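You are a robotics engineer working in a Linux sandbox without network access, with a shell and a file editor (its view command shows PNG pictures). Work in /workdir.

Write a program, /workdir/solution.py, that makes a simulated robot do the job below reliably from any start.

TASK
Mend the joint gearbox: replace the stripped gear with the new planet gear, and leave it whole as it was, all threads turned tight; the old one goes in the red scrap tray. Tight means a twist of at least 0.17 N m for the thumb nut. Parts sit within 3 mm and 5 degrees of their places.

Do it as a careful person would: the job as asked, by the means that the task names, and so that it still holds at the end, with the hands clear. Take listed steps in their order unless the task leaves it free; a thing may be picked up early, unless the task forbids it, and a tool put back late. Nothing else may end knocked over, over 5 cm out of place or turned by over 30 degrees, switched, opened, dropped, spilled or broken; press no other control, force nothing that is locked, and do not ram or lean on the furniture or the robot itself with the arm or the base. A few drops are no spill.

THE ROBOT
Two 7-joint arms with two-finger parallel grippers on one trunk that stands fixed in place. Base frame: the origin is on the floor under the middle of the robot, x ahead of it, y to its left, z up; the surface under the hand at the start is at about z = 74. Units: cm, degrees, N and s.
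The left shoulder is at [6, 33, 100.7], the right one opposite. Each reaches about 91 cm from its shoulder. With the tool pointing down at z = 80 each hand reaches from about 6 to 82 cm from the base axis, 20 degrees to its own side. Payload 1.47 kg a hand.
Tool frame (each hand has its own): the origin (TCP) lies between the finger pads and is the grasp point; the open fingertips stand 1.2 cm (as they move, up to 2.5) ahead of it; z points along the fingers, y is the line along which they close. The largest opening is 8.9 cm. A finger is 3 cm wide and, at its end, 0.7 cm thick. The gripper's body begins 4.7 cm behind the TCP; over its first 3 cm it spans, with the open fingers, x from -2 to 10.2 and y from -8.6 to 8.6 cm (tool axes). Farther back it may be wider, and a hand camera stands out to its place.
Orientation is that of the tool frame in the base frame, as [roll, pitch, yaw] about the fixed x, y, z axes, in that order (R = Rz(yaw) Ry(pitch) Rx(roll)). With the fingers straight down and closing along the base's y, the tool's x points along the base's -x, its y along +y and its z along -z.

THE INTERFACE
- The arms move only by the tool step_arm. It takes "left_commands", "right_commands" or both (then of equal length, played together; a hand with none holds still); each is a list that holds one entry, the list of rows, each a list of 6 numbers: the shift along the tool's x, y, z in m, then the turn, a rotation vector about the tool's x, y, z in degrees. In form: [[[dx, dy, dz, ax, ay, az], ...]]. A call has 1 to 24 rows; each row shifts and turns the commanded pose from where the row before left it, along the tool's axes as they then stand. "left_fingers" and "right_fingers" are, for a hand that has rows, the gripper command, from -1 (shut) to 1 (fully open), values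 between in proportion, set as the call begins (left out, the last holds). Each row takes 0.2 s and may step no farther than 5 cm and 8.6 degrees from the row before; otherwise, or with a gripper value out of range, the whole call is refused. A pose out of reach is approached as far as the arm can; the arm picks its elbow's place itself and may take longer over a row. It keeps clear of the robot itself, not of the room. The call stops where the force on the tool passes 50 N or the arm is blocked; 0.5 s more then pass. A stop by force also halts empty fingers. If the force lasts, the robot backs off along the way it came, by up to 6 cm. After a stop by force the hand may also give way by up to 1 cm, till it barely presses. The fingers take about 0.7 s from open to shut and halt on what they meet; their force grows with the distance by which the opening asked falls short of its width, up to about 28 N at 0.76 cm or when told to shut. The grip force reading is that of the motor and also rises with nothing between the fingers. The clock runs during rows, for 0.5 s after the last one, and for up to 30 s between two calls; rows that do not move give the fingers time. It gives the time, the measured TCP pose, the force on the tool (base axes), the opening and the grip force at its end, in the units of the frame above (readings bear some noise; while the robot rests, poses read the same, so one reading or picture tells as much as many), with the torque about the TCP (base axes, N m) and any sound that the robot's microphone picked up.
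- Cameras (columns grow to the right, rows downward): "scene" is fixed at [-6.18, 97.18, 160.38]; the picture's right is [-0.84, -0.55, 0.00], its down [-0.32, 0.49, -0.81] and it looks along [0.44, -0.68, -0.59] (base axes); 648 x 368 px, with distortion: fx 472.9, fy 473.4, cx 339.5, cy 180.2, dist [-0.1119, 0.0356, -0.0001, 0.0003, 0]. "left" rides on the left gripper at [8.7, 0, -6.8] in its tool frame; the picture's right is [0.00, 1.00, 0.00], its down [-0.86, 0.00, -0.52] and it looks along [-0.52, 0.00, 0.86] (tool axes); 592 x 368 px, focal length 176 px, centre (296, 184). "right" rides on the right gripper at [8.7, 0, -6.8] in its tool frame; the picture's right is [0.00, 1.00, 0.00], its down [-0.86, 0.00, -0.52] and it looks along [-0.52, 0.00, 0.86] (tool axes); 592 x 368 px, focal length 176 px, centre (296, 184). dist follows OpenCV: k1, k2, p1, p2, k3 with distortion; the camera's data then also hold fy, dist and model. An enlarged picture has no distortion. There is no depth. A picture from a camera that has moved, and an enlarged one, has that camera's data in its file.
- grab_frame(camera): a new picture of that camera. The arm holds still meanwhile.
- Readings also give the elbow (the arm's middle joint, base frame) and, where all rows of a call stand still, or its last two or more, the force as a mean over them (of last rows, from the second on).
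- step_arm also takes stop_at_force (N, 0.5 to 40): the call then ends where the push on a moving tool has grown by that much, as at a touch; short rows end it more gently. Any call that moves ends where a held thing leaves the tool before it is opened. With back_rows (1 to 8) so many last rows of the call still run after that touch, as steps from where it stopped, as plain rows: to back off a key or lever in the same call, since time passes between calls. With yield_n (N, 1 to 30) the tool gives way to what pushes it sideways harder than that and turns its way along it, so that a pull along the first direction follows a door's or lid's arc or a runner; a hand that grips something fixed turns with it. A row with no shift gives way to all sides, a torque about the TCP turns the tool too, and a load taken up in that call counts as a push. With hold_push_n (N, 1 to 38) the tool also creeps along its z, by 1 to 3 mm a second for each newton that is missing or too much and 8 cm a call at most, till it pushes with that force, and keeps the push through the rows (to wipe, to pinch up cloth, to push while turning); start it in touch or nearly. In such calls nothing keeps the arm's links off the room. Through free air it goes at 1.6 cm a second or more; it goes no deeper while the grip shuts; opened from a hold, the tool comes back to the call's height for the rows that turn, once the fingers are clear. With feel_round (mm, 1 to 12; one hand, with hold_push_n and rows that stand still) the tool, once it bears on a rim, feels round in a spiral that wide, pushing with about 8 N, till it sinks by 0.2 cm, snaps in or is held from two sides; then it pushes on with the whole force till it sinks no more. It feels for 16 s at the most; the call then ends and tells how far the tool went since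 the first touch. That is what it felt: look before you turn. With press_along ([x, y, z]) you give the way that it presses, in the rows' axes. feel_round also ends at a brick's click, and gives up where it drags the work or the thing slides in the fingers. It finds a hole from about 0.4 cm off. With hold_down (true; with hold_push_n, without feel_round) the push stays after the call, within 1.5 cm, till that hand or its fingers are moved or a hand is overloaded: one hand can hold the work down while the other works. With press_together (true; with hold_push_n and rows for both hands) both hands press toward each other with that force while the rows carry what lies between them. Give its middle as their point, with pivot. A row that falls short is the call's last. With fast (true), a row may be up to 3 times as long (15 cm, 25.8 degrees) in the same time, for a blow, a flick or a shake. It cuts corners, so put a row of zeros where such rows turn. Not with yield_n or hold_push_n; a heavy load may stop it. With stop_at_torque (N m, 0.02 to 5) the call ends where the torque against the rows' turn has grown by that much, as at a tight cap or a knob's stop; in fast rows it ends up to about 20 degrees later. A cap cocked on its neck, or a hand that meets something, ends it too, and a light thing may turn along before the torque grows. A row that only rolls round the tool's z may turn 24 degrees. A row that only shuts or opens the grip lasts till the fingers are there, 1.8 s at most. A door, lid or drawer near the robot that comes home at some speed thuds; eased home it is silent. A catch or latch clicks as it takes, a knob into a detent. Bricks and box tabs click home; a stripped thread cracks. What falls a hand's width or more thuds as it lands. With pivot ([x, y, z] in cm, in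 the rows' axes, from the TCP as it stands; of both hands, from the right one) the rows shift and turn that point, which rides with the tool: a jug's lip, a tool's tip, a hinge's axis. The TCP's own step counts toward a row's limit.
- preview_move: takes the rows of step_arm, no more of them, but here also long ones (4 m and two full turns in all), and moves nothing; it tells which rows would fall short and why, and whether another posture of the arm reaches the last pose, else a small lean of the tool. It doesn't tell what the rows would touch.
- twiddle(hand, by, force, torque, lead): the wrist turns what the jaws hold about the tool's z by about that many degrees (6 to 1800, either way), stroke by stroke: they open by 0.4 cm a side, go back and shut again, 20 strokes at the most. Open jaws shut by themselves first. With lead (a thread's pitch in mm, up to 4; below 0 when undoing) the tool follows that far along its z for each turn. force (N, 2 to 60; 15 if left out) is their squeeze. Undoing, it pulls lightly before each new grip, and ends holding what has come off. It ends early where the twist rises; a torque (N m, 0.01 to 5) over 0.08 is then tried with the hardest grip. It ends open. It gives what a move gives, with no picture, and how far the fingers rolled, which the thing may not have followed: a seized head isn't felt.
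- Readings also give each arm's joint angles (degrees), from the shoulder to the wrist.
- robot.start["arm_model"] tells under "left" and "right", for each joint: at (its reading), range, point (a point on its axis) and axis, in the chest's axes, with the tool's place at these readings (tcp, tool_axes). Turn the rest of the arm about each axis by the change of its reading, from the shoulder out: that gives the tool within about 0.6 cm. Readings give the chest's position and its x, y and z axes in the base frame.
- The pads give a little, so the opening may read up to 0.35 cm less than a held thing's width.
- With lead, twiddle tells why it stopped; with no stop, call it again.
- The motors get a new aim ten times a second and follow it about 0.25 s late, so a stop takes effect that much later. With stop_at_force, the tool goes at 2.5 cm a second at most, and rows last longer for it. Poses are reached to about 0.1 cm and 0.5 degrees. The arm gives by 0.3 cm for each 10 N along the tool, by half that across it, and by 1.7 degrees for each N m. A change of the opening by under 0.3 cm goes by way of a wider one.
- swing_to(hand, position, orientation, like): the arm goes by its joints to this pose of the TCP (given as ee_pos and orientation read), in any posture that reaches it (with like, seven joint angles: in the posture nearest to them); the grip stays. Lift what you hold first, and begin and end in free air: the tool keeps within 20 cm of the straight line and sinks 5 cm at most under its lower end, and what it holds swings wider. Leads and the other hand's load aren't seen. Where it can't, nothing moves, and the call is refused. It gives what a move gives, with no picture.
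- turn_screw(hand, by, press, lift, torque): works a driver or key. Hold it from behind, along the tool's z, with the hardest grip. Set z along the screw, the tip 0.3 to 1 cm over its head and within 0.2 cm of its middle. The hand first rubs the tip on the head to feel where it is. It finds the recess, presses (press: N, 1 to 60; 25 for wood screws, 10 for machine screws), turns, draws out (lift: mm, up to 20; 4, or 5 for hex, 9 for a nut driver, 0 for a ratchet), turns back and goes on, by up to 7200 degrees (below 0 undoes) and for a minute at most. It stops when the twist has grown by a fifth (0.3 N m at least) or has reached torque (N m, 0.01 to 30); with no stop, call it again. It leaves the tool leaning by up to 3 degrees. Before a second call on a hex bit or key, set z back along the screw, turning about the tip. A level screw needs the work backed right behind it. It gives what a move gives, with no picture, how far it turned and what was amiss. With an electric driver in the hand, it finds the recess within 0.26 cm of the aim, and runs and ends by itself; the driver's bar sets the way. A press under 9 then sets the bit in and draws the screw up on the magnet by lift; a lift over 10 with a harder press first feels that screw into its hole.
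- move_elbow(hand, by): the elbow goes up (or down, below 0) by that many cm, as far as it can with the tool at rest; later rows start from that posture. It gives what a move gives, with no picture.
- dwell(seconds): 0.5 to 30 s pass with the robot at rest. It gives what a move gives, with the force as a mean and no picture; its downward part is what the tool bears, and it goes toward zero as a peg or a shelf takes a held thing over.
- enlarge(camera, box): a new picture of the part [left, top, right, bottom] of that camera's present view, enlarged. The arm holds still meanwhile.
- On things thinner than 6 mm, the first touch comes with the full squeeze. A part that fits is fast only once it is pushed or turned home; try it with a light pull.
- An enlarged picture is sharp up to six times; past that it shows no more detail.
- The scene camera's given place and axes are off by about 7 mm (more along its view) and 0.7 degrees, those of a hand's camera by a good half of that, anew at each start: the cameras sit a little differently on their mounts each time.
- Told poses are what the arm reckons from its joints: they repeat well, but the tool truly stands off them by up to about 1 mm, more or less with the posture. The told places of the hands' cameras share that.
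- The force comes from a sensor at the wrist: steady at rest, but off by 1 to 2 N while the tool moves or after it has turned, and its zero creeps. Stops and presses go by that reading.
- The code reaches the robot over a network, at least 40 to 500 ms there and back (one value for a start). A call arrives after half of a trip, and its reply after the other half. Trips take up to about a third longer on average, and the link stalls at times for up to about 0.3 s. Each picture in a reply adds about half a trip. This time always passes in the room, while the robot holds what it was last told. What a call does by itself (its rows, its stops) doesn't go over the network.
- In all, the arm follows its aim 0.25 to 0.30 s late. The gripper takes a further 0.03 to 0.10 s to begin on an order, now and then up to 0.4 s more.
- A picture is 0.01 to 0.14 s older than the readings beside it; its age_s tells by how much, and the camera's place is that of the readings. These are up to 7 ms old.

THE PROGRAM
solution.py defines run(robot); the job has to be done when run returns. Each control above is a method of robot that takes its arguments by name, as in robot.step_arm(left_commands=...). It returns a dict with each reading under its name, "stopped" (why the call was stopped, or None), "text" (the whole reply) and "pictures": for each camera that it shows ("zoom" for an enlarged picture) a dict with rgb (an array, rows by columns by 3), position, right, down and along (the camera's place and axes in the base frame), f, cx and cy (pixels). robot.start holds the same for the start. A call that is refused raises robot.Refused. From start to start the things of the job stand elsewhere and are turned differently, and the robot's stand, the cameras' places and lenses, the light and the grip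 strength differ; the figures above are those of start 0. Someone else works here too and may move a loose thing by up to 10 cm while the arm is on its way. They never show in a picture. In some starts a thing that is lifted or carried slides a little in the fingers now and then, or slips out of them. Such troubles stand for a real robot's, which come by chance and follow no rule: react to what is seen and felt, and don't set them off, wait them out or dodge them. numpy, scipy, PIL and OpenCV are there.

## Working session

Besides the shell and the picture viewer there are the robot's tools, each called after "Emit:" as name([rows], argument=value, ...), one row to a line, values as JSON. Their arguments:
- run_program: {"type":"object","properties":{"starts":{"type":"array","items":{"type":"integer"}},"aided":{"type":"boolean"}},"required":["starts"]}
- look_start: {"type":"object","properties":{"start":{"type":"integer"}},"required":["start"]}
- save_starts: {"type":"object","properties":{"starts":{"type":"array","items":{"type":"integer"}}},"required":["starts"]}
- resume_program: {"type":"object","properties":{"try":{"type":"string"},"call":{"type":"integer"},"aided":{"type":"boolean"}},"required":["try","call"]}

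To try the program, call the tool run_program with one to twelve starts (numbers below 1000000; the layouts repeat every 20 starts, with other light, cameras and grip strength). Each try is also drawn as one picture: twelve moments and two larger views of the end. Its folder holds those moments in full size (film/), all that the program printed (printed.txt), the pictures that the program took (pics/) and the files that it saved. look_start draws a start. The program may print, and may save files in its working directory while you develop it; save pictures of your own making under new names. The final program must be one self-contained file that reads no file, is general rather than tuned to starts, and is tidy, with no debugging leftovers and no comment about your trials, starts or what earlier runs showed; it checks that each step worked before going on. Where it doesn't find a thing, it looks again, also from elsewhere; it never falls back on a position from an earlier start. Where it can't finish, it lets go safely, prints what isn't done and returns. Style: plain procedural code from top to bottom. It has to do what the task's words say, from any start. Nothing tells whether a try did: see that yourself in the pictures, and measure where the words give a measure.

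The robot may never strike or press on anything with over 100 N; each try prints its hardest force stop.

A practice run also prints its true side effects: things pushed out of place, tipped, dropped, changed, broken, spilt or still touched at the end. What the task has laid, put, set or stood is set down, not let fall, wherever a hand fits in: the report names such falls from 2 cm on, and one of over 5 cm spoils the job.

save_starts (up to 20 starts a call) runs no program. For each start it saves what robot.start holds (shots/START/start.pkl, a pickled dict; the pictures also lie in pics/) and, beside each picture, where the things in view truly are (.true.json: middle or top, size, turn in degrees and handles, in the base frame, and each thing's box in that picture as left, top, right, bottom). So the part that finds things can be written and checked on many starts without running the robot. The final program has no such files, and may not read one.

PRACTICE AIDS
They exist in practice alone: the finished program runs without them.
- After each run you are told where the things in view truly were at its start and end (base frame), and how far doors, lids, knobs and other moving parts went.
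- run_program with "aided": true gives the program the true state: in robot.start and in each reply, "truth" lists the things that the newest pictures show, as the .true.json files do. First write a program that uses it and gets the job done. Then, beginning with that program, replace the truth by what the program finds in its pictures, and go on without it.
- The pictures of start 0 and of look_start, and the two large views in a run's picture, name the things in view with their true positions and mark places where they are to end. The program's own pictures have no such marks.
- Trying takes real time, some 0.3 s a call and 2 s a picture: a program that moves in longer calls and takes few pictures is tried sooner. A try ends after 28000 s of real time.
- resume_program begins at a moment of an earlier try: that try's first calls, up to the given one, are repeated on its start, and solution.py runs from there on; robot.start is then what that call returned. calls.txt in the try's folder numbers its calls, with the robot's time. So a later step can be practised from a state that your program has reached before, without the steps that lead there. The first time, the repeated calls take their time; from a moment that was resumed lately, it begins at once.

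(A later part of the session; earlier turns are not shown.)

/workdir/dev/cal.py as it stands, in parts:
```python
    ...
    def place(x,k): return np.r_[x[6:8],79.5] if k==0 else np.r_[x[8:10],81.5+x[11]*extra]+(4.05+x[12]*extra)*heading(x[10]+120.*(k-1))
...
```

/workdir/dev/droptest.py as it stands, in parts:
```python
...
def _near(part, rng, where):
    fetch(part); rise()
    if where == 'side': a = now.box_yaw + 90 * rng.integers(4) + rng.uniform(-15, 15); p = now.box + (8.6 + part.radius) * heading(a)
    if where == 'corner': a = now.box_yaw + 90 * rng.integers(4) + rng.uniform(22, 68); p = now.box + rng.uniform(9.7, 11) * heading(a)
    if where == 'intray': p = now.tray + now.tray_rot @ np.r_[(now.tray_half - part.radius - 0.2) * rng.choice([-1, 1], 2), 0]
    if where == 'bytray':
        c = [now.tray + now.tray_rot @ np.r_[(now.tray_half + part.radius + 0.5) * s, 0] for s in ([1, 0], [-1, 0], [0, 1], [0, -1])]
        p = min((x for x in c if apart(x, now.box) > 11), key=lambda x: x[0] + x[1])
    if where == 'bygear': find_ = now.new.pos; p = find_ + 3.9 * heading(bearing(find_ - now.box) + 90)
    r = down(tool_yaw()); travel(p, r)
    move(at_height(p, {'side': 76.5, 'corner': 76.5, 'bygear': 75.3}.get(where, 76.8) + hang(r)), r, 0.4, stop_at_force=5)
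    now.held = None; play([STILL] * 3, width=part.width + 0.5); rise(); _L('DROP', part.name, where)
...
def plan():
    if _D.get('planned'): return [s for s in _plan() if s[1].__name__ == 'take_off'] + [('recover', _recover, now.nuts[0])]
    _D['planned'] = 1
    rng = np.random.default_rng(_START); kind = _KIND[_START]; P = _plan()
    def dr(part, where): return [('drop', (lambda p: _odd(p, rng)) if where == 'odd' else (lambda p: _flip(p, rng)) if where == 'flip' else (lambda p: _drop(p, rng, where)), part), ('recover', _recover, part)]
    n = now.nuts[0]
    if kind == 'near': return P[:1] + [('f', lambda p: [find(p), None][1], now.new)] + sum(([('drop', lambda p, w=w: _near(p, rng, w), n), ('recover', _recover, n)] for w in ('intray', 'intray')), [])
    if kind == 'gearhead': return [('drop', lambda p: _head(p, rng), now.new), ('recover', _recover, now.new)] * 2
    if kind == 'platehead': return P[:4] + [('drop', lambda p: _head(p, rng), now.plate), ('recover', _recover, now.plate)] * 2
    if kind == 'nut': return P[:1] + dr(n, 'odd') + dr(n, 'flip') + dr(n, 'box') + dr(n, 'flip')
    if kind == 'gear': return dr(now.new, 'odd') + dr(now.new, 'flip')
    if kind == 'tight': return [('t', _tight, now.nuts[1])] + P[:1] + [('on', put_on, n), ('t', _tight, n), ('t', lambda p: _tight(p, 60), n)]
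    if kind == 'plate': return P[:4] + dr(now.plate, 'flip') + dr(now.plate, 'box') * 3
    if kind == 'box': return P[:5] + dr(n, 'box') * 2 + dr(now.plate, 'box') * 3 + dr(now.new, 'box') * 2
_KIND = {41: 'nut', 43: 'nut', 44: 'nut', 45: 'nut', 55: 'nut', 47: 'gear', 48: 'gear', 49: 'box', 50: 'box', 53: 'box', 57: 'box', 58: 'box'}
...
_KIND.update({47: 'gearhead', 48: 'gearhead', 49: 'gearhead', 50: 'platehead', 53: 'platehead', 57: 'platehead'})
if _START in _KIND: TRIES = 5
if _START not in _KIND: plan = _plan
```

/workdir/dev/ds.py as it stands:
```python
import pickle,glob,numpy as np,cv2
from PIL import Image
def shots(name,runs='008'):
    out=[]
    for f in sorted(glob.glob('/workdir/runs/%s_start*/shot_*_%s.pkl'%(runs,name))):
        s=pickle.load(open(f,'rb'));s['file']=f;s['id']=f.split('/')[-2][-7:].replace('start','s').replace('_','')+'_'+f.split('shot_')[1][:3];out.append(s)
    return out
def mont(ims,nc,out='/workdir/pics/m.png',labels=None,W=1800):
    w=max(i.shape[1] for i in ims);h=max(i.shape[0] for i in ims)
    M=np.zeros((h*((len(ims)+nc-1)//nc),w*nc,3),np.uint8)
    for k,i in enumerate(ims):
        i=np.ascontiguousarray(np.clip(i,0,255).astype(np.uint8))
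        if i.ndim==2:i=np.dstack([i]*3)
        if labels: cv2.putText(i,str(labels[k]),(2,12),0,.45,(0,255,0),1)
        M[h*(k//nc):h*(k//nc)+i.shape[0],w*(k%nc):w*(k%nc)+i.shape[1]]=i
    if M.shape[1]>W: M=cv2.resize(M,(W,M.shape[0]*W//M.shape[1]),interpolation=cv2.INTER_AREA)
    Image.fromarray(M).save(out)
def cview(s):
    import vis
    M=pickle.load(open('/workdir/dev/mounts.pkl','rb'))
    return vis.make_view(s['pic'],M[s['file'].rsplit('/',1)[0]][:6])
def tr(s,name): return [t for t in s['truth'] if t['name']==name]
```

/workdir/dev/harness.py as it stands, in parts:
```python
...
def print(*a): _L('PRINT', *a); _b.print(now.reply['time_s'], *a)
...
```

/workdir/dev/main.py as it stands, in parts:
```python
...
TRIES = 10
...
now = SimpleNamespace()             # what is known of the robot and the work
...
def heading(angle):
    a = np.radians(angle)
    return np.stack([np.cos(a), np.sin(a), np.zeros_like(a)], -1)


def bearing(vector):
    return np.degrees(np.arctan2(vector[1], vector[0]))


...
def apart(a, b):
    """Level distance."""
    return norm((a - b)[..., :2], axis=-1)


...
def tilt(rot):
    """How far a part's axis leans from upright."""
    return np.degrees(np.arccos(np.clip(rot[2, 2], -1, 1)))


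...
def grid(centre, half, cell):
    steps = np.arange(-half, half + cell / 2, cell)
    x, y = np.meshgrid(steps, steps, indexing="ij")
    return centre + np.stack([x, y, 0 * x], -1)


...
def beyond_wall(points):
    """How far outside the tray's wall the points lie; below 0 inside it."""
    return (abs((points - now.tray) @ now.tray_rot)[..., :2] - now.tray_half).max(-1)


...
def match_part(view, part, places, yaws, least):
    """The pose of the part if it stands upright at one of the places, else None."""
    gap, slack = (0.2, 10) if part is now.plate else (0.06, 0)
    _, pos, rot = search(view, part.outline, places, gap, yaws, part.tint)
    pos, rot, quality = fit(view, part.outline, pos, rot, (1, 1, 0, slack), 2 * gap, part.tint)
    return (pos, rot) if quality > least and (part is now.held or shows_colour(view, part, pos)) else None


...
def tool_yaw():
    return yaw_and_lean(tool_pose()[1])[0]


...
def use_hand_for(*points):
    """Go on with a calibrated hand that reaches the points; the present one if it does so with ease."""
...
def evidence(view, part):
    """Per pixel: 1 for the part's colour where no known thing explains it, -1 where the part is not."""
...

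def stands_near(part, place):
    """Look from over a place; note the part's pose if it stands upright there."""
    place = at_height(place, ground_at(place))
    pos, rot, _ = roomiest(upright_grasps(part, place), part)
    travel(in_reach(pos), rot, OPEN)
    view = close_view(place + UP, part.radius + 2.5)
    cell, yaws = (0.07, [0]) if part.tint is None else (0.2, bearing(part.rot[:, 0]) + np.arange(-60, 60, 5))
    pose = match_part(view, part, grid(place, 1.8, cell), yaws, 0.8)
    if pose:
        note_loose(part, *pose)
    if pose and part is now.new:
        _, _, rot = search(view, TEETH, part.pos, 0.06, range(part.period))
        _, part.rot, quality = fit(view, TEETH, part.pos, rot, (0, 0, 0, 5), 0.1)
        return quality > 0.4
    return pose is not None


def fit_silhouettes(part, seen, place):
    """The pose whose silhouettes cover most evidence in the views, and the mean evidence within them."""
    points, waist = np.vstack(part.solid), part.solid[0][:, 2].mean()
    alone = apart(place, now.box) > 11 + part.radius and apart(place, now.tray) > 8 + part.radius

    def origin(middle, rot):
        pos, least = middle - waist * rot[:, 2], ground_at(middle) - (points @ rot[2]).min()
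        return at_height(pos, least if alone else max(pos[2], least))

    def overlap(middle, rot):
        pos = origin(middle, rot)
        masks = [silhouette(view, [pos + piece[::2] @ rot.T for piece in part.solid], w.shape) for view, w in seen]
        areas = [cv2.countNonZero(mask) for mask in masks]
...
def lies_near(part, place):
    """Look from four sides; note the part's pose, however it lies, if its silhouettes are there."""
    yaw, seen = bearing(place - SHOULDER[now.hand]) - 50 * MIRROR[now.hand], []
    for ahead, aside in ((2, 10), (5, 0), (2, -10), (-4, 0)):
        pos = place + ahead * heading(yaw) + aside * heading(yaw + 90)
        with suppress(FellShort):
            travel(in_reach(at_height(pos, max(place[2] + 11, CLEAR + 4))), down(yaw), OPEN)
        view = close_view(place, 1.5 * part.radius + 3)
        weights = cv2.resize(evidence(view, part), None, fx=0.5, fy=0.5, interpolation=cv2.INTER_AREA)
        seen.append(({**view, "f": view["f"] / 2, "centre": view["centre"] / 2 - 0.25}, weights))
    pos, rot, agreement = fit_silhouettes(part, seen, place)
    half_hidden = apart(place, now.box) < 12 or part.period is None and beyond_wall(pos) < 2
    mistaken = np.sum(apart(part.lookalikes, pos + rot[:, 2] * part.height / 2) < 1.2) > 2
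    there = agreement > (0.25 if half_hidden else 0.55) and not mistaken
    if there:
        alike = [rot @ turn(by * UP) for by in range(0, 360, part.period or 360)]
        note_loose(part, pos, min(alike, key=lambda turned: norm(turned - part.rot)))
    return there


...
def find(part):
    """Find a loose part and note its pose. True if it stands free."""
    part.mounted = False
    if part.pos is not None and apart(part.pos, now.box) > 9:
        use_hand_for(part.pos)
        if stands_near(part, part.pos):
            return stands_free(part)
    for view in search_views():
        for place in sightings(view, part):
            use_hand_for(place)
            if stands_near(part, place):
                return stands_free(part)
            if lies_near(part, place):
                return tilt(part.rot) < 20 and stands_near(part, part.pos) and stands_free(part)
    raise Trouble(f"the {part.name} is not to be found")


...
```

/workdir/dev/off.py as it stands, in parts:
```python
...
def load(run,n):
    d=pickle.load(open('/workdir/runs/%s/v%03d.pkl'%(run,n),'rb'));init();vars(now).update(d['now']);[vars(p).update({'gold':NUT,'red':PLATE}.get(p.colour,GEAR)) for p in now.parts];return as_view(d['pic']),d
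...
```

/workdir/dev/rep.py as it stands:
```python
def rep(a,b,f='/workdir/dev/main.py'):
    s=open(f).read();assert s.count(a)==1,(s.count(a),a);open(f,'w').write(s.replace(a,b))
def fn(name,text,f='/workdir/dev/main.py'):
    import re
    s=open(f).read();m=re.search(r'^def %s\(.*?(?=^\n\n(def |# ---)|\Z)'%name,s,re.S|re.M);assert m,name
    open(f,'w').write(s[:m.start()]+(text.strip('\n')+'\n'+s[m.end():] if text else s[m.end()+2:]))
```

```bash
cd /workdir/dev; cat > t.py <<'E'
from off import *
ims=[]
for n in (30,31,32,33):
    v,d=load('025_start53',n); print(d['stack'],now.nuts[0].pos)
    e=evidence(v,now.nuts[1])
    ims.append(np.hstack([np.clip(v['image'],0,255),np.repeat(((e+1)*127)[...,None],3,2)]))
cv2.imwrite('o.png',np.vstack(ims)[...,::-1].astype(np.uint8))
E
python3 t.py
```

```text
['take_off', 'find', 'lies_near'] [46.54  4.97 74.  ]
['take_off', 'find', 'lies_near'] [46.54  4.97 74.  ]
['take_off', 'find', 'lies_near'] [46.54  4.97 74.  ]
['take_off', 'find', 'lies_near'] [46.54  4.97 74.  ]
```

View /workdir/dev/o.png

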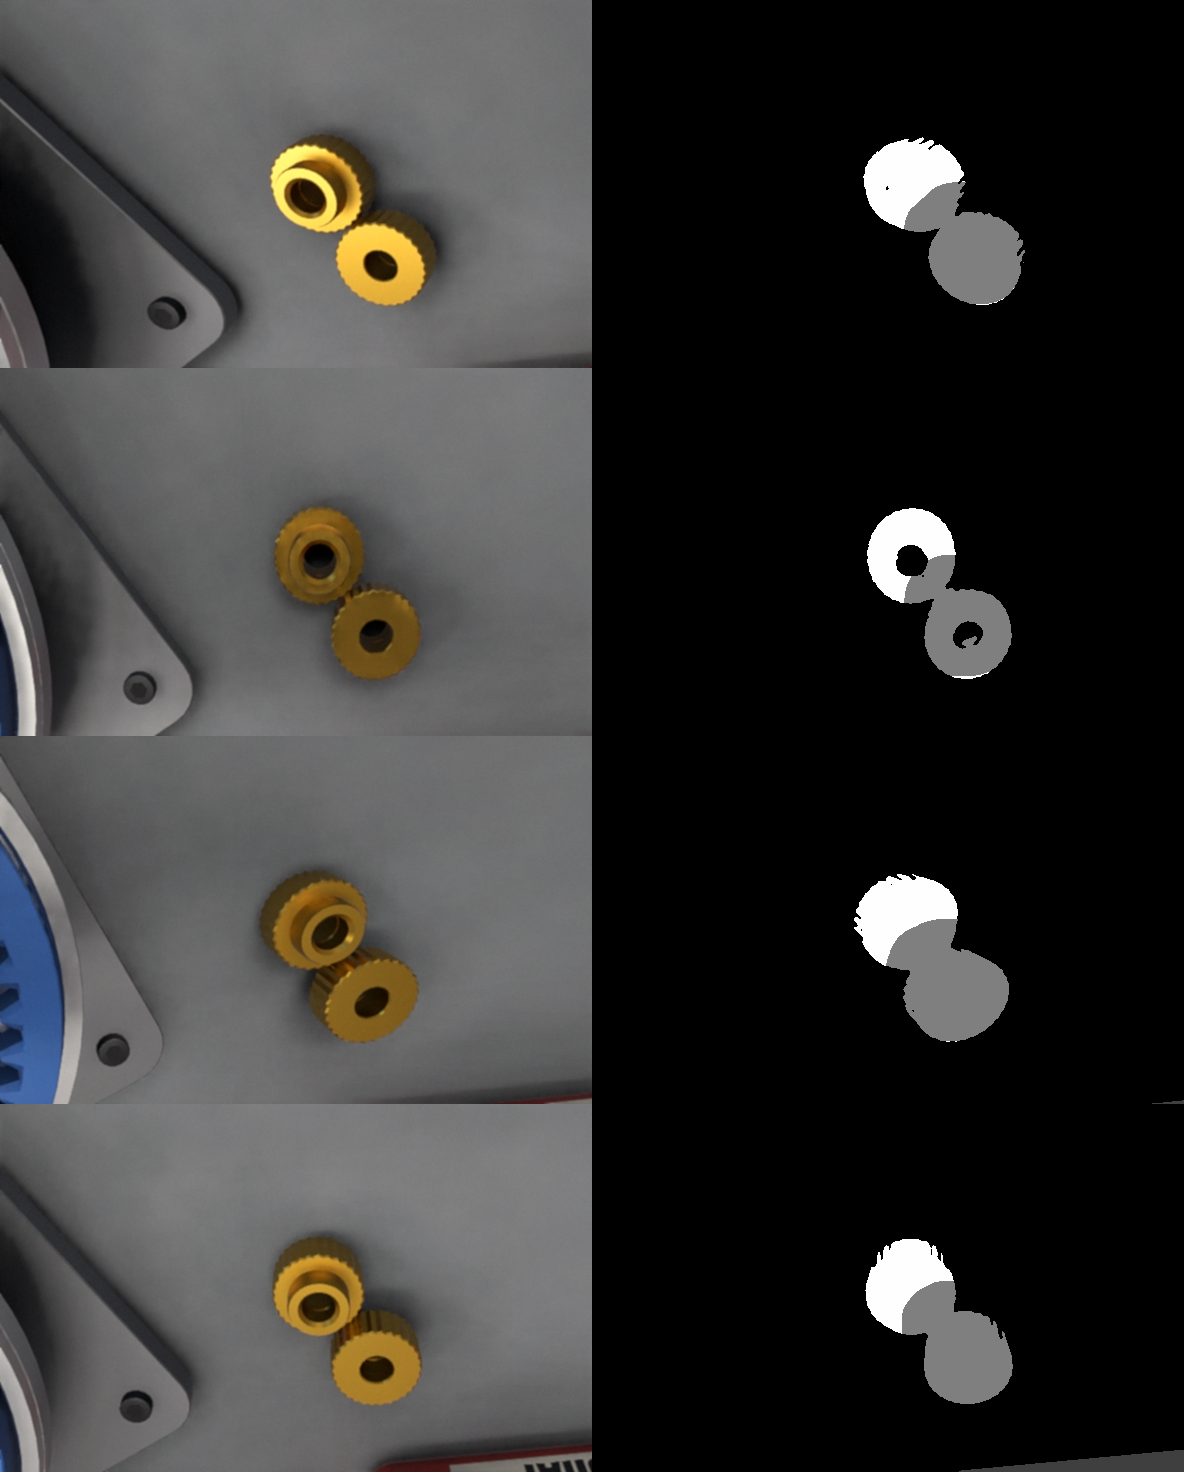

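```bash
cd /workdir/dev; cp main.py main_025.py; cat > e.py <<'E'
from rep import *
rep('''def stands_near(part, place):''','''def neighbours(part, place):
    """The other loose parts that the part may touch if it lies at that place."""
    return [other for other in now.parts if other is not part and other.pos is not None and not other.mounted
            and apart(other.pos, place) < part.radius + other.radius + 1.5]


def stands_near(part, place):''')
rep('''    pose = match_part(view, part, grid(place, 1.8, cell), yaws, 0.8)
''','''    places = grid(place, 1.8, cell)
    for other in neighbours(part, place):
        if other.colour == part.colour:                 # one nut is not to be taken for another
            places = places[apart(places, other.pos) > 1.5]
    pose = match_part(view, part, places, yaws, 0.8)
''')
rep('''    alone = apart(place, now.box) > 11 + part.radius and apart(place, now.tray) > 8 + part.radius
''','''    alone = min(apart(place, now.box) - 11, apart(place, now.tray) - 8) > part.radius and not neighbours(part, place)
''')
rep('''    half_hidden = apart(place, now.box) < 12 or part.period is None and beyond_wall(pos) < 2
''','''    half_hidden = apart(place, now.box) < 12 or part.period is None and (beyond_wall(pos) < 2 or neighbours(part, pos))
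''')
rep('''            use_hand_for(place)
            if stands_near(part, place):''','''            use_hand_for(place)
            for other in neighbours(part, place):       # it may have shifted them as it fell
                stands_near(other, other.pos)
            if stands_near(part, place):''')
rep('''    if where == 'bygear':''','''    if where == 'bynut': p = now.nuts[1].pos + 2.4 * heading(tool_yaw() + 180 * rng.integers(2))
    if where == 'onplate': p = now.plate.pos + 3.4 * heading(bearing(now.plate.rot[:, 0]) + 120 * rng.integers(3))
    if where == 'byplate': p = now.plate.pos + 3.2 * heading(bearing(now.plate.rot[:, 0]) + 60 + 120 * rng.integers(3))
    if where == 'bygear':''','droptest.py')
rep("""'bygear': 75.3}""","""'bygear': 75.3, 'bynut': 74.3, 'onplate': 75.8, 'byplate': 75.8}""",'droptest.py')
rep('''    if kind == 'gearhead':''','''    if kind == 'bynut': return P[:2] + sum(([('drop', lambda p, w=w: _near(p, rng, w), n), ('recover', _recover, n)] for w in ('bynut', 'bynut')), [])
    if kind == 'byplate': return P[:4] + sum(([('drop', lambda p, w=w: _near(p, rng, w), n), ('recover', _recover, n)] for w in ('byplate', 'onplate')), [])
    if kind == 'gearhead':''','droptest.py')
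rep('''if _START in _KIND: TRIES''','''del _KIND[53]
_KIND.update({64: 'bynut', 65: 'byplate', 66: 'byplate'})
if _START in _KIND: TRIES''','droptest.py')
E
python3 e.py; cat > t.py <<'E'
from off import *
for refresh in (0,1):
  for ns in ((30,31,32,33),(36,37,38,39)):
    seen=[]
    for n in ns:
        v,d=load('025_start53',n)
        if refresh: now.nuts[0].pos=np.array([47.0,5.2,74])
        w=cv2.resize(evidence(v,now.nuts[1]),None,fx=.5,fy=.5,interpolation=cv2.INTER_AREA)
        seen.append(({**v,'f':v['f']/2,'centre':v['centre']/2-.25},w))
    p,r,a=fit_silhouettes(now.nuts[1],seen,np.array([44.8,3.4,75]));print(refresh,p,tilt(r),a)
E
python3 t.py; awk 'length>120' main.py; cat main.py harness.py droptest.py > ../solution.py
```

```text
0 [44.9   3.85 75.89] 175.32009600331295 0.531445720250522
0 [44.86  3.87 75.91] 174.11035310281076 0.5320229977269688
1 [44.87  3.87 75.9 ] 174.37337062470377 0.6862291449426486
1 [44.87  3.86 75.9 ] 174.38196745486613 0.6916532690246516
```

Emit:
run_program(starts=[53,64,65,66], aided=true)

```text
start 53: the program ran to its end; ended at 1135 s after 518 calls; force stops 0; side effects: none; picture: runs/026_start53/film.png
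truly, at the start (base frame, cm): joint motor middle [44.8, -11.0, 78.2], turned -63.0 degrees; ring gear middle [44.8, -11.0, 78.9], turned 27.0 degrees; sun gear middle [44.8, -11.0, 79.6], turned -63.0 degrees; planet gear middle [48.4, -9.1, 79.6], turned 27.0 degrees; planet gear middle [61.2, -0.2, 75.3], turned -68.0 degrees; planet gear middle [44.6, -15.0, 79.6], turned -93.0 degrees; keeper plate middle [45.7, -10.5, 81.9], turned -63.0 degrees; thumb nut middle [48.4, -9.1, 82.4], turned -63.0 degrees; thumb nut middle [41.4, -8.8, 82.4], turned -63.0 degrees; thumb nut middle [44.6, -15.0, 82.4], turned -63.0 degrees; stripped gear middle [41.4, -8.8, 79.6], turned 147.0 degrees; red scrap tray top [56.5, 10.5, 74.4], turned -90.0 degrees; scrap tray middle [56.5, 10.5, 75.5], turned -90.0 degrees; black plug middle [37.0, -41.9, 74.6], turned 0.0 degrees; red plug middle [43.2, -41.9, 74.7], turned 0.0 degrees; orange plug middle [49.4, -41.9, 74.7], turned 0.0 degrees
truly, at the end (base frame, cm): joint motor middle [44.7, -11.0, 78.2], turned -63.0 degrees; ring gear middle [44.7, -11.0, 78.9], turned 27.0 degrees; sun gear middle [44.7, -11.0, 79.6], turned -63.0 degrees; planet gear middle [48.3, -9.1, 79.6], turned 27.0 degrees; planet gear middle [41.3, -8.8, 79.6], turned -68.0 degrees; planet gear middle [44.5, -15.1, 79.6], turned -93.0 degrees; keeper plate middle [45.7, -10.6, 81.9], turned -63.0 degrees; thumb nut middle [48.3, -9.1, 82.5], turned 45.0 degrees; thumb nut middle [41.3, -8.8, 82.5], turned -99.0 degrees; thumb nut middle [44.5, -15.0, 82.5], turned -108.0 degrees; stripped gear middle [56.6, 10.5, 75.7], turned -123.0 degrees; red scrap tray top [56.5, 10.5, 74.4], turned -90.0 degrees; black plug middle [37.0, -41.9, 74.6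], turned 0.0 degrees; red plug middle [43.2, -41.9, 74.7], turned 0.0 degrees; orange plug middle [49.4, -41.9, 74.7], turned 0.0 degrees
612.4 Trying to put on the first thumb nut: the first thumb nut slipped out of the fingers.
684.3 Trying to put on the first thumb nut: the first thumb nut slipped out of the fingers.
1134.7 The gearbox is mended.

start 64: the program ran to its end; ended at 365 s after 179 calls; force stops 0; side effects: none; picture: runs/026_start64/film.png
truly, at the start (base frame, cm): joint motor middle [41.2, -14.7, 78.2], turned -106.0 degrees; ring gear middle [41.2, -14.7, 78.9], turned -16.0 degrees; sun gear middle [41.2, -14.7, 79.6], turned -106.0 degrees; planet gear middle [45.1, -15.8, 79.6], turned -16.0 degrees; planet gear middle [56.3, -7.3, 75.3], turned -73.0 degrees; planet gear middle [38.2, -17.5, 79.6], turned -136.0 degrees; keeper plate middle [42.2, -15.0, 81.9], turned -106.0 degrees; thumb nut middle [45.1, -15.8, 82.4], turned -106.0 degrees; thumb nut middle [40.2, -10.8, 82.4], turned -106.0 degrees; thumb nut middle [38.3, -17.5, 82.4], turned -106.0 degrees; stripped gear middle [40.2, -10.9, 79.6], turned 104.0 degrees; red scrap tray top [56.5, 10.5, 74.4], turned -90.0 degrees; red plug middle [43.2, -41.9, 74.7], turned 0.0 degrees; orange plug middle [49.4, -41.9, 74.7], turned 0.0 degrees; black plug middle [37.0, -41.9, 74.6], turned 0.0 degrees; scrap tray middle [56.5, 10.5, 75.5], turned -90.0 degrees
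truly, at the end (base frame, cm): joint motor middle [41.2, -14.7, 78.2], turned -106.0 degrees; ring gear middle [41.2, -14.7, 78.9], turned -16.0 degrees; sun gear middle [41.2, -14.7, 79.6], turned -106.0 degrees; planet gear middle [45.1, -15.8, 79.6], turned -16.0 degrees; planet gear middle [56.3, -7.3, 75.3], turned -73.0 degrees; planet gear middle [38.2, -17.5, 79.6], turned -136.0 degrees; keeper plate middle [42.2, -15.0, 81.9], turned -106.0 degrees; thumb nut middle [42.6, 0.8, 74.9], turned 116.0 degrees; thumb nut middle [44.9, 0.0, 74.9], turned 114.0 degrees; thumb nut middle [38.3, -17.5, 82.4], turned -106.0 degrees; stripped gear middle [40.2, -10.8, 79.6], turned 104.0 degrees; red scrap tray top [56.5, 10.5, 74.4], turned -90.0 degrees; black plug middle [37.0, -41.9, 74.6], turned 0.0 degrees; red plug middle [43.2, -41.9, 74.7], turned 0.0 degrees; orange plug middle [49.4, -41.9, 74.7], turned 0.0 degrees
297.1 recovered first thumb nut
350.2 recovered first thumb nut
364.9 The gearbox is mended.

start 65: the program ran to its end; ended at 708 s after 293 calls; force stops 0; side effects: none; picture: runs/026_start65/film.png
truly, at the start (base frame, cm): joint motor middle [50.7, -9.2, 78.2], turned -80.0 degrees; ring gear middle [50.7, -9.2, 78.9], turned 10.0 degrees; sun gear middle [50.7, -9.2, 79.6], turned -80.0 degrees; planet gear middle [54.7, -8.5, 79.6], turned 10.0 degrees; planet gear middle [40.5, -28.1, 75.3], turned 144.0 degrees; planet gear middle [49.3, -13.0, 79.6], turned -110.0 degrees; keeper plate middle [51.8, -9.0, 81.9], turned -80.0 degrees; thumb nut middle [54.7, -8.5, 82.4], turned -80.0 degrees; thumb nut middle [48.1, -6.1, 82.4], turned -80.0 degrees; thumb nut middle [49.3, -13.0, 82.4], turned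 -80.0 degrees; stripped gear middle [48.2, -6.1, 79.6], turned 130.0 degrees; red scrap tray top [56.5, 10.5, 74.4], turned -90.0 degrees; red plug middle [43.2, -41.9, 74.7], turned 0.0 degrees; orange plug middle [49.4, -41.9, 74.7], turned 0.0 degrees; black plug middle [37.0, -41.9, 74.6], turned 0.0 degrees; scrap tray middle [56.5, 10.5, 75.5], turned -90.0 degrees
truly, at the end (base frame, cm): joint motor middle [50.7, -9.2, 78.2], turned -80.0 degrees; ring gear middle [50.7, -9.2, 78.9], turned 10.0 degrees; sun gear middle [50.7, -9.2, 79.6], turned -80.0 degrees; planet gear middle [54.7, -8.5, 79.6], turned 10.0 degrees; planet gear middle [40.5, -28.1, 75.3], turned 144.0 degrees; planet gear middle [49.3, -13.0, 79.6], turned -110.0 degrees; keeper plate middle [53.6, -30.0, 74.9], turned -99.0 degrees; thumb nut middle [55.6, -39.4, 74.9], turned 46.0 degrees; thumb nut middle [41.0, 4.0, 74.9], turned 160.0 degrees; thumb nut middle [38.9, -19.9, 74.9], turned 140.0 degrees; stripped gear middle [48.2, -6.1, 79.6], turned 130.0 degrees; red scrap tray top [56.5, 10.5, 74.4], turned -90.0 degrees; black plug middle [37.0, -41.9, 74.6], turned 0.0 degrees; red plug middle [43.2, -41.9, 74.7], turned 0.0 degrees; orange plug middle [49.4, -41.9, 74.7], turned 0.0 degrees
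580.9 recovered first thumb nut
646.4 Trying to recover: the first thumb nut does not sit straight in the fingers.
692.0 recovered first thumb nut
708.3 The gearbox is mended.

start 66: the program ran to its end; ended at 664 s after 311 calls; force stops 0; side effects: none; picture: runs/026_start66/film.png
truly, at the start (base frame, cm): joint motor middle [55.9, -11.6, 78.2], turned -86.0 degrees; ring gear middle [55.9, -11.6, 78.9], turned 4.0 degrees; sun gear middle [55.9, -11.6, 79.6], turned -86.0 degrees; planet gear middle [60.0, -11.3, 79.6], turned 4.0 degrees; planet gear middle [56.8, -29.7, 75.3], turned 124.0 degrees; planet gear middle [54.2, -15.3, 79.6], turned -116.0 degrees; keeper plate middle [57.0, -11.5, 81.9], turned -86.0 degrees; thumb nut middle [60.0, -11.3, 82.4], turned -86.0 degrees; thumb nut middle [53.6, -8.3, 82.4], turned -86.0 degrees; thumb nut middle [54.2, -15.3, 82.4], turned -86.0 degrees; stripped gear middle [53.7, -8.3, 79.6], turned 124.0 degrees; red scrap tray top [61.5, 10.5, 74.4], turned -90.0 degrees; black plug middle [42.0, -41.9, 74.6], turned 0.0 degrees; red plug middle [48.2, -41.9, 74.7], turned 0.0 degrees; orange plug middle [54.4, -41.9, 74.7], turned 0.0 degrees; scrap tray middle [61.5, 10.5, 75.5], turned -90.0 degrees
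truly, at the end (base frame, cm): joint motor middle [55.9, -11.6, 78.2], turned -86.0 degrees; ring gear middle [55.9, -11.6, 78.9], turned 4.0 degrees; sun gear middle [55.9, -11.6, 79.6], turned -86.0 degrees; planet gear middle [60.0, -11.3, 79.6], turned 4.0 degrees; planet gear middle [56.8, -29.7, 75.3], turned 124.0 degrees; planet gear middle [54.2, -15.3, 79.6], turned -116.0 degrees; keeper plate middle [41.9, -9.0, 74.9], turned -62.0 degrees; thumb nut middle [52.9, 3.8, 74.9], turned -92.0 degrees; thumb nut middle [46.4, 1.5, 74.9], turned 156.0 degrees; thumb nut middle [42.0, -19.5, 74.9], turned 135.0 degrees; stripped gear middle [53.7, -8.3, 79.6], turned 124.0 degrees; red scrap tray top [61.5, 10.5, 74.4], turned -90.0 degrees; black plug middle [42.0, -41.9, 74.6], turned 0.0 degrees; red plug middle [48.2, -41.9, 74.7], turned 0.0 degrees; orange plug middle [54.4, -41.9, 74.7], turned 0.0 degrees
511.4 recovered first thumb nut
569.0 Trying to recover: the first thumb nut does not sit straight in the fingers.
609.0 Trying to recover: the first thumb nut does not sit straight in the fingers.
648.9 recovered first thumb nut
663.6 The gearbox is mended.
```

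```bash
cd /workdir/dev; cat resume_tail.py; sed -n 116,123p ../runs/025_start53/calls.txt | cut -c1-150
```

```text
116 245.1 s step_arm
117 247.5 s step_arm
118 248.6 s step_arm
119 250.3 s step_arm
120 251.7 s swing_to
121 251.8 s grab_frame
122 254.5 s step_arm
123 254.6 s enlarge
```

```bash
cd /workdir/dev; python3 - <<'E'
import pickle,base64,zlib
d=pickle.load(open('../runs/025_start53/v021.pkl','rb'))['now']; d.pop('reply')
b=base64.b64encode(zlib.compress(pickle.dumps(d))).decode()
open('resume_tail.py','w').write('''
import base64 as _64, zlib as _z
def get_ready():
    vars(now).update(_pk.loads(_z.decompress(_64.b64decode(%r))))
_plan = plan
def plan(): return _plan()[1:] if _plan()[0][2] is now.nuts[0] else _plan()
'''%b)
print(len(b))
E
cat main.py harness.py resume_tail.py > ../solution.py
```

```text
27900
```

Emit:
resume_program(try="025_start53", call=118, aided=true)

```text
start 53: the program ran to its end; ended at 1348 s after 524 calls; force stops 0; side effects: none; picture: runs/027_start53/film.png
truly, at the start (base frame, cm): joint motor middle [44.8, -11.0, 78.2], turned -63.0 degrees; ring gear middle [44.8, -11.0, 78.9], turned 27.0 degrees; sun gear middle [44.8, -11.0, 79.6], turned -63.0 degrees; planet gear middle [48.4, -9.1, 79.6], turned 27.0 degrees; planet gear middle [61.2, -0.2, 75.3], turned -68.0 degrees; planet gear middle [44.6, -15.0, 79.6], turned -93.0 degrees; keeper plate middle [45.7, -10.5, 81.9], turned -63.0 degrees; thumb nut middle [48.4, -9.1, 82.4], turned -63.0 degrees; thumb nut middle [41.4, -8.8, 82.4], turned -63.0 degrees; thumb nut middle [44.6, -15.0, 82.4], turned -63.0 degrees; stripped gear middle [41.4, -8.8, 79.6], turned 147.0 degrees; red scrap tray top [56.5, 10.5, 74.4], turned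 -90.0 degrees; scrap tray middle [56.5, 10.5, 75.5], turned -90.0 degrees; black plug middle [37.0, -41.9, 74.6], turned 0.0 degrees; red plug middle [43.2, -41.9, 74.7], turned 0.0 degrees; orange plug middle [49.4, -41.9, 74.7], turned 0.0 degrees
truly, at the end (base frame, cm): joint motor middle [44.7, -11.0, 78.2], turned -63.0 degrees; ring gear middle [44.7, -11.0, 78.9], turned 27.0 degrees; sun gear middle [44.7, -11.0, 79.6], turned -63.0 degrees; planet gear middle [48.3, -9.1, 79.6], turned 27.0 degrees; planet gear middle [41.3, -8.8, 79.6], turned -68.0 degrees; planet gear middle [44.5, -15.1, 79.6], turned -93.0 degrees; keeper plate middle [45.6, -10.5, 81.9], turned -63.0 degrees; thumb nut middle [48.3, -9.2, 82.4], turned 144.0 degrees; thumb nut middle [41.3, -8.8, 82.4], turned -32.0 degrees; thumb nut middle [44.5, -15.1, 82.4], turned 138.0 degrees; stripped gear middle [56.5, 10.6, 75.7], turned -122.0 degrees; red scrap tray top [56.5, 10.5, 74.4], turned -90.0 degrees; black plug middle [37.0, -41.9, 74.6], turned 0.0 degrees; red plug middle [43.2, -41.9, 74.7], turned 0.0 degrees; orange plug middle [49.4, -41.9, 74.7], turned 0.0 degrees
379.2 Trying to take off the keeper plate: the keeper plate slipped out of the fingers.
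690.5 Trying to put on the keeper plate: the fingers did not close on the keeper plate.
732.8 Trying to put on the keeper plate: the keeper plate does not sit straight in the fingers.
967.6 Trying to put on the second thumb nut: the second thumb nut slipped out of the fingers.
1348.4 The gearbox is mended.
```

```bash
cd /workdir/dev; python3 - <<'E'
import ast,re,collections
s=open('main.py').read(); t=ast.parse(s)
loads=collections.Counter(n.id for n in ast.walk(t) if isinstance(n,ast.Name) and isinstance(n.ctx,ast.Load))
for n in t.body:
    names=[n.name] if isinstance(n,(ast.FunctionDef,ast.ClassDef)) else [x.id for x in ast.walk(n) if isinstance(x,ast.Name) and isinstance(x.ctx,ast.Store)] if isinstance(n,ast.Assign) else [a.asname or a.name for a in n.names] if isinstance(n,(ast.Import,ast.ImportFrom)) else []
    for x in names:
        if not loads[x]: print('unused',x)
for f in ast.walk(t):
    if isinstance(f,ast.FunctionDef):
        L={n.id for n in ast.walk(f) if isinstance(n,ast.Name) and isinstance(n.ctx,ast.Load)}
        S={n.id for n in ast.walk(f) if isinstance(n,ast.Name) and isinstance(n.ctx,ast.Store)}|{a.arg for a in f.args.args}
        if S-L-{'_'}: print(f.name,S-L-{'_'})
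print(re.findall(r'truth|open\(|pickle|imwrite|sleep',s))
E
awk 'length>120' main.py; cp main.py main_028.py; cp main.py ../solution.py
```

```text
unused run
[]
```

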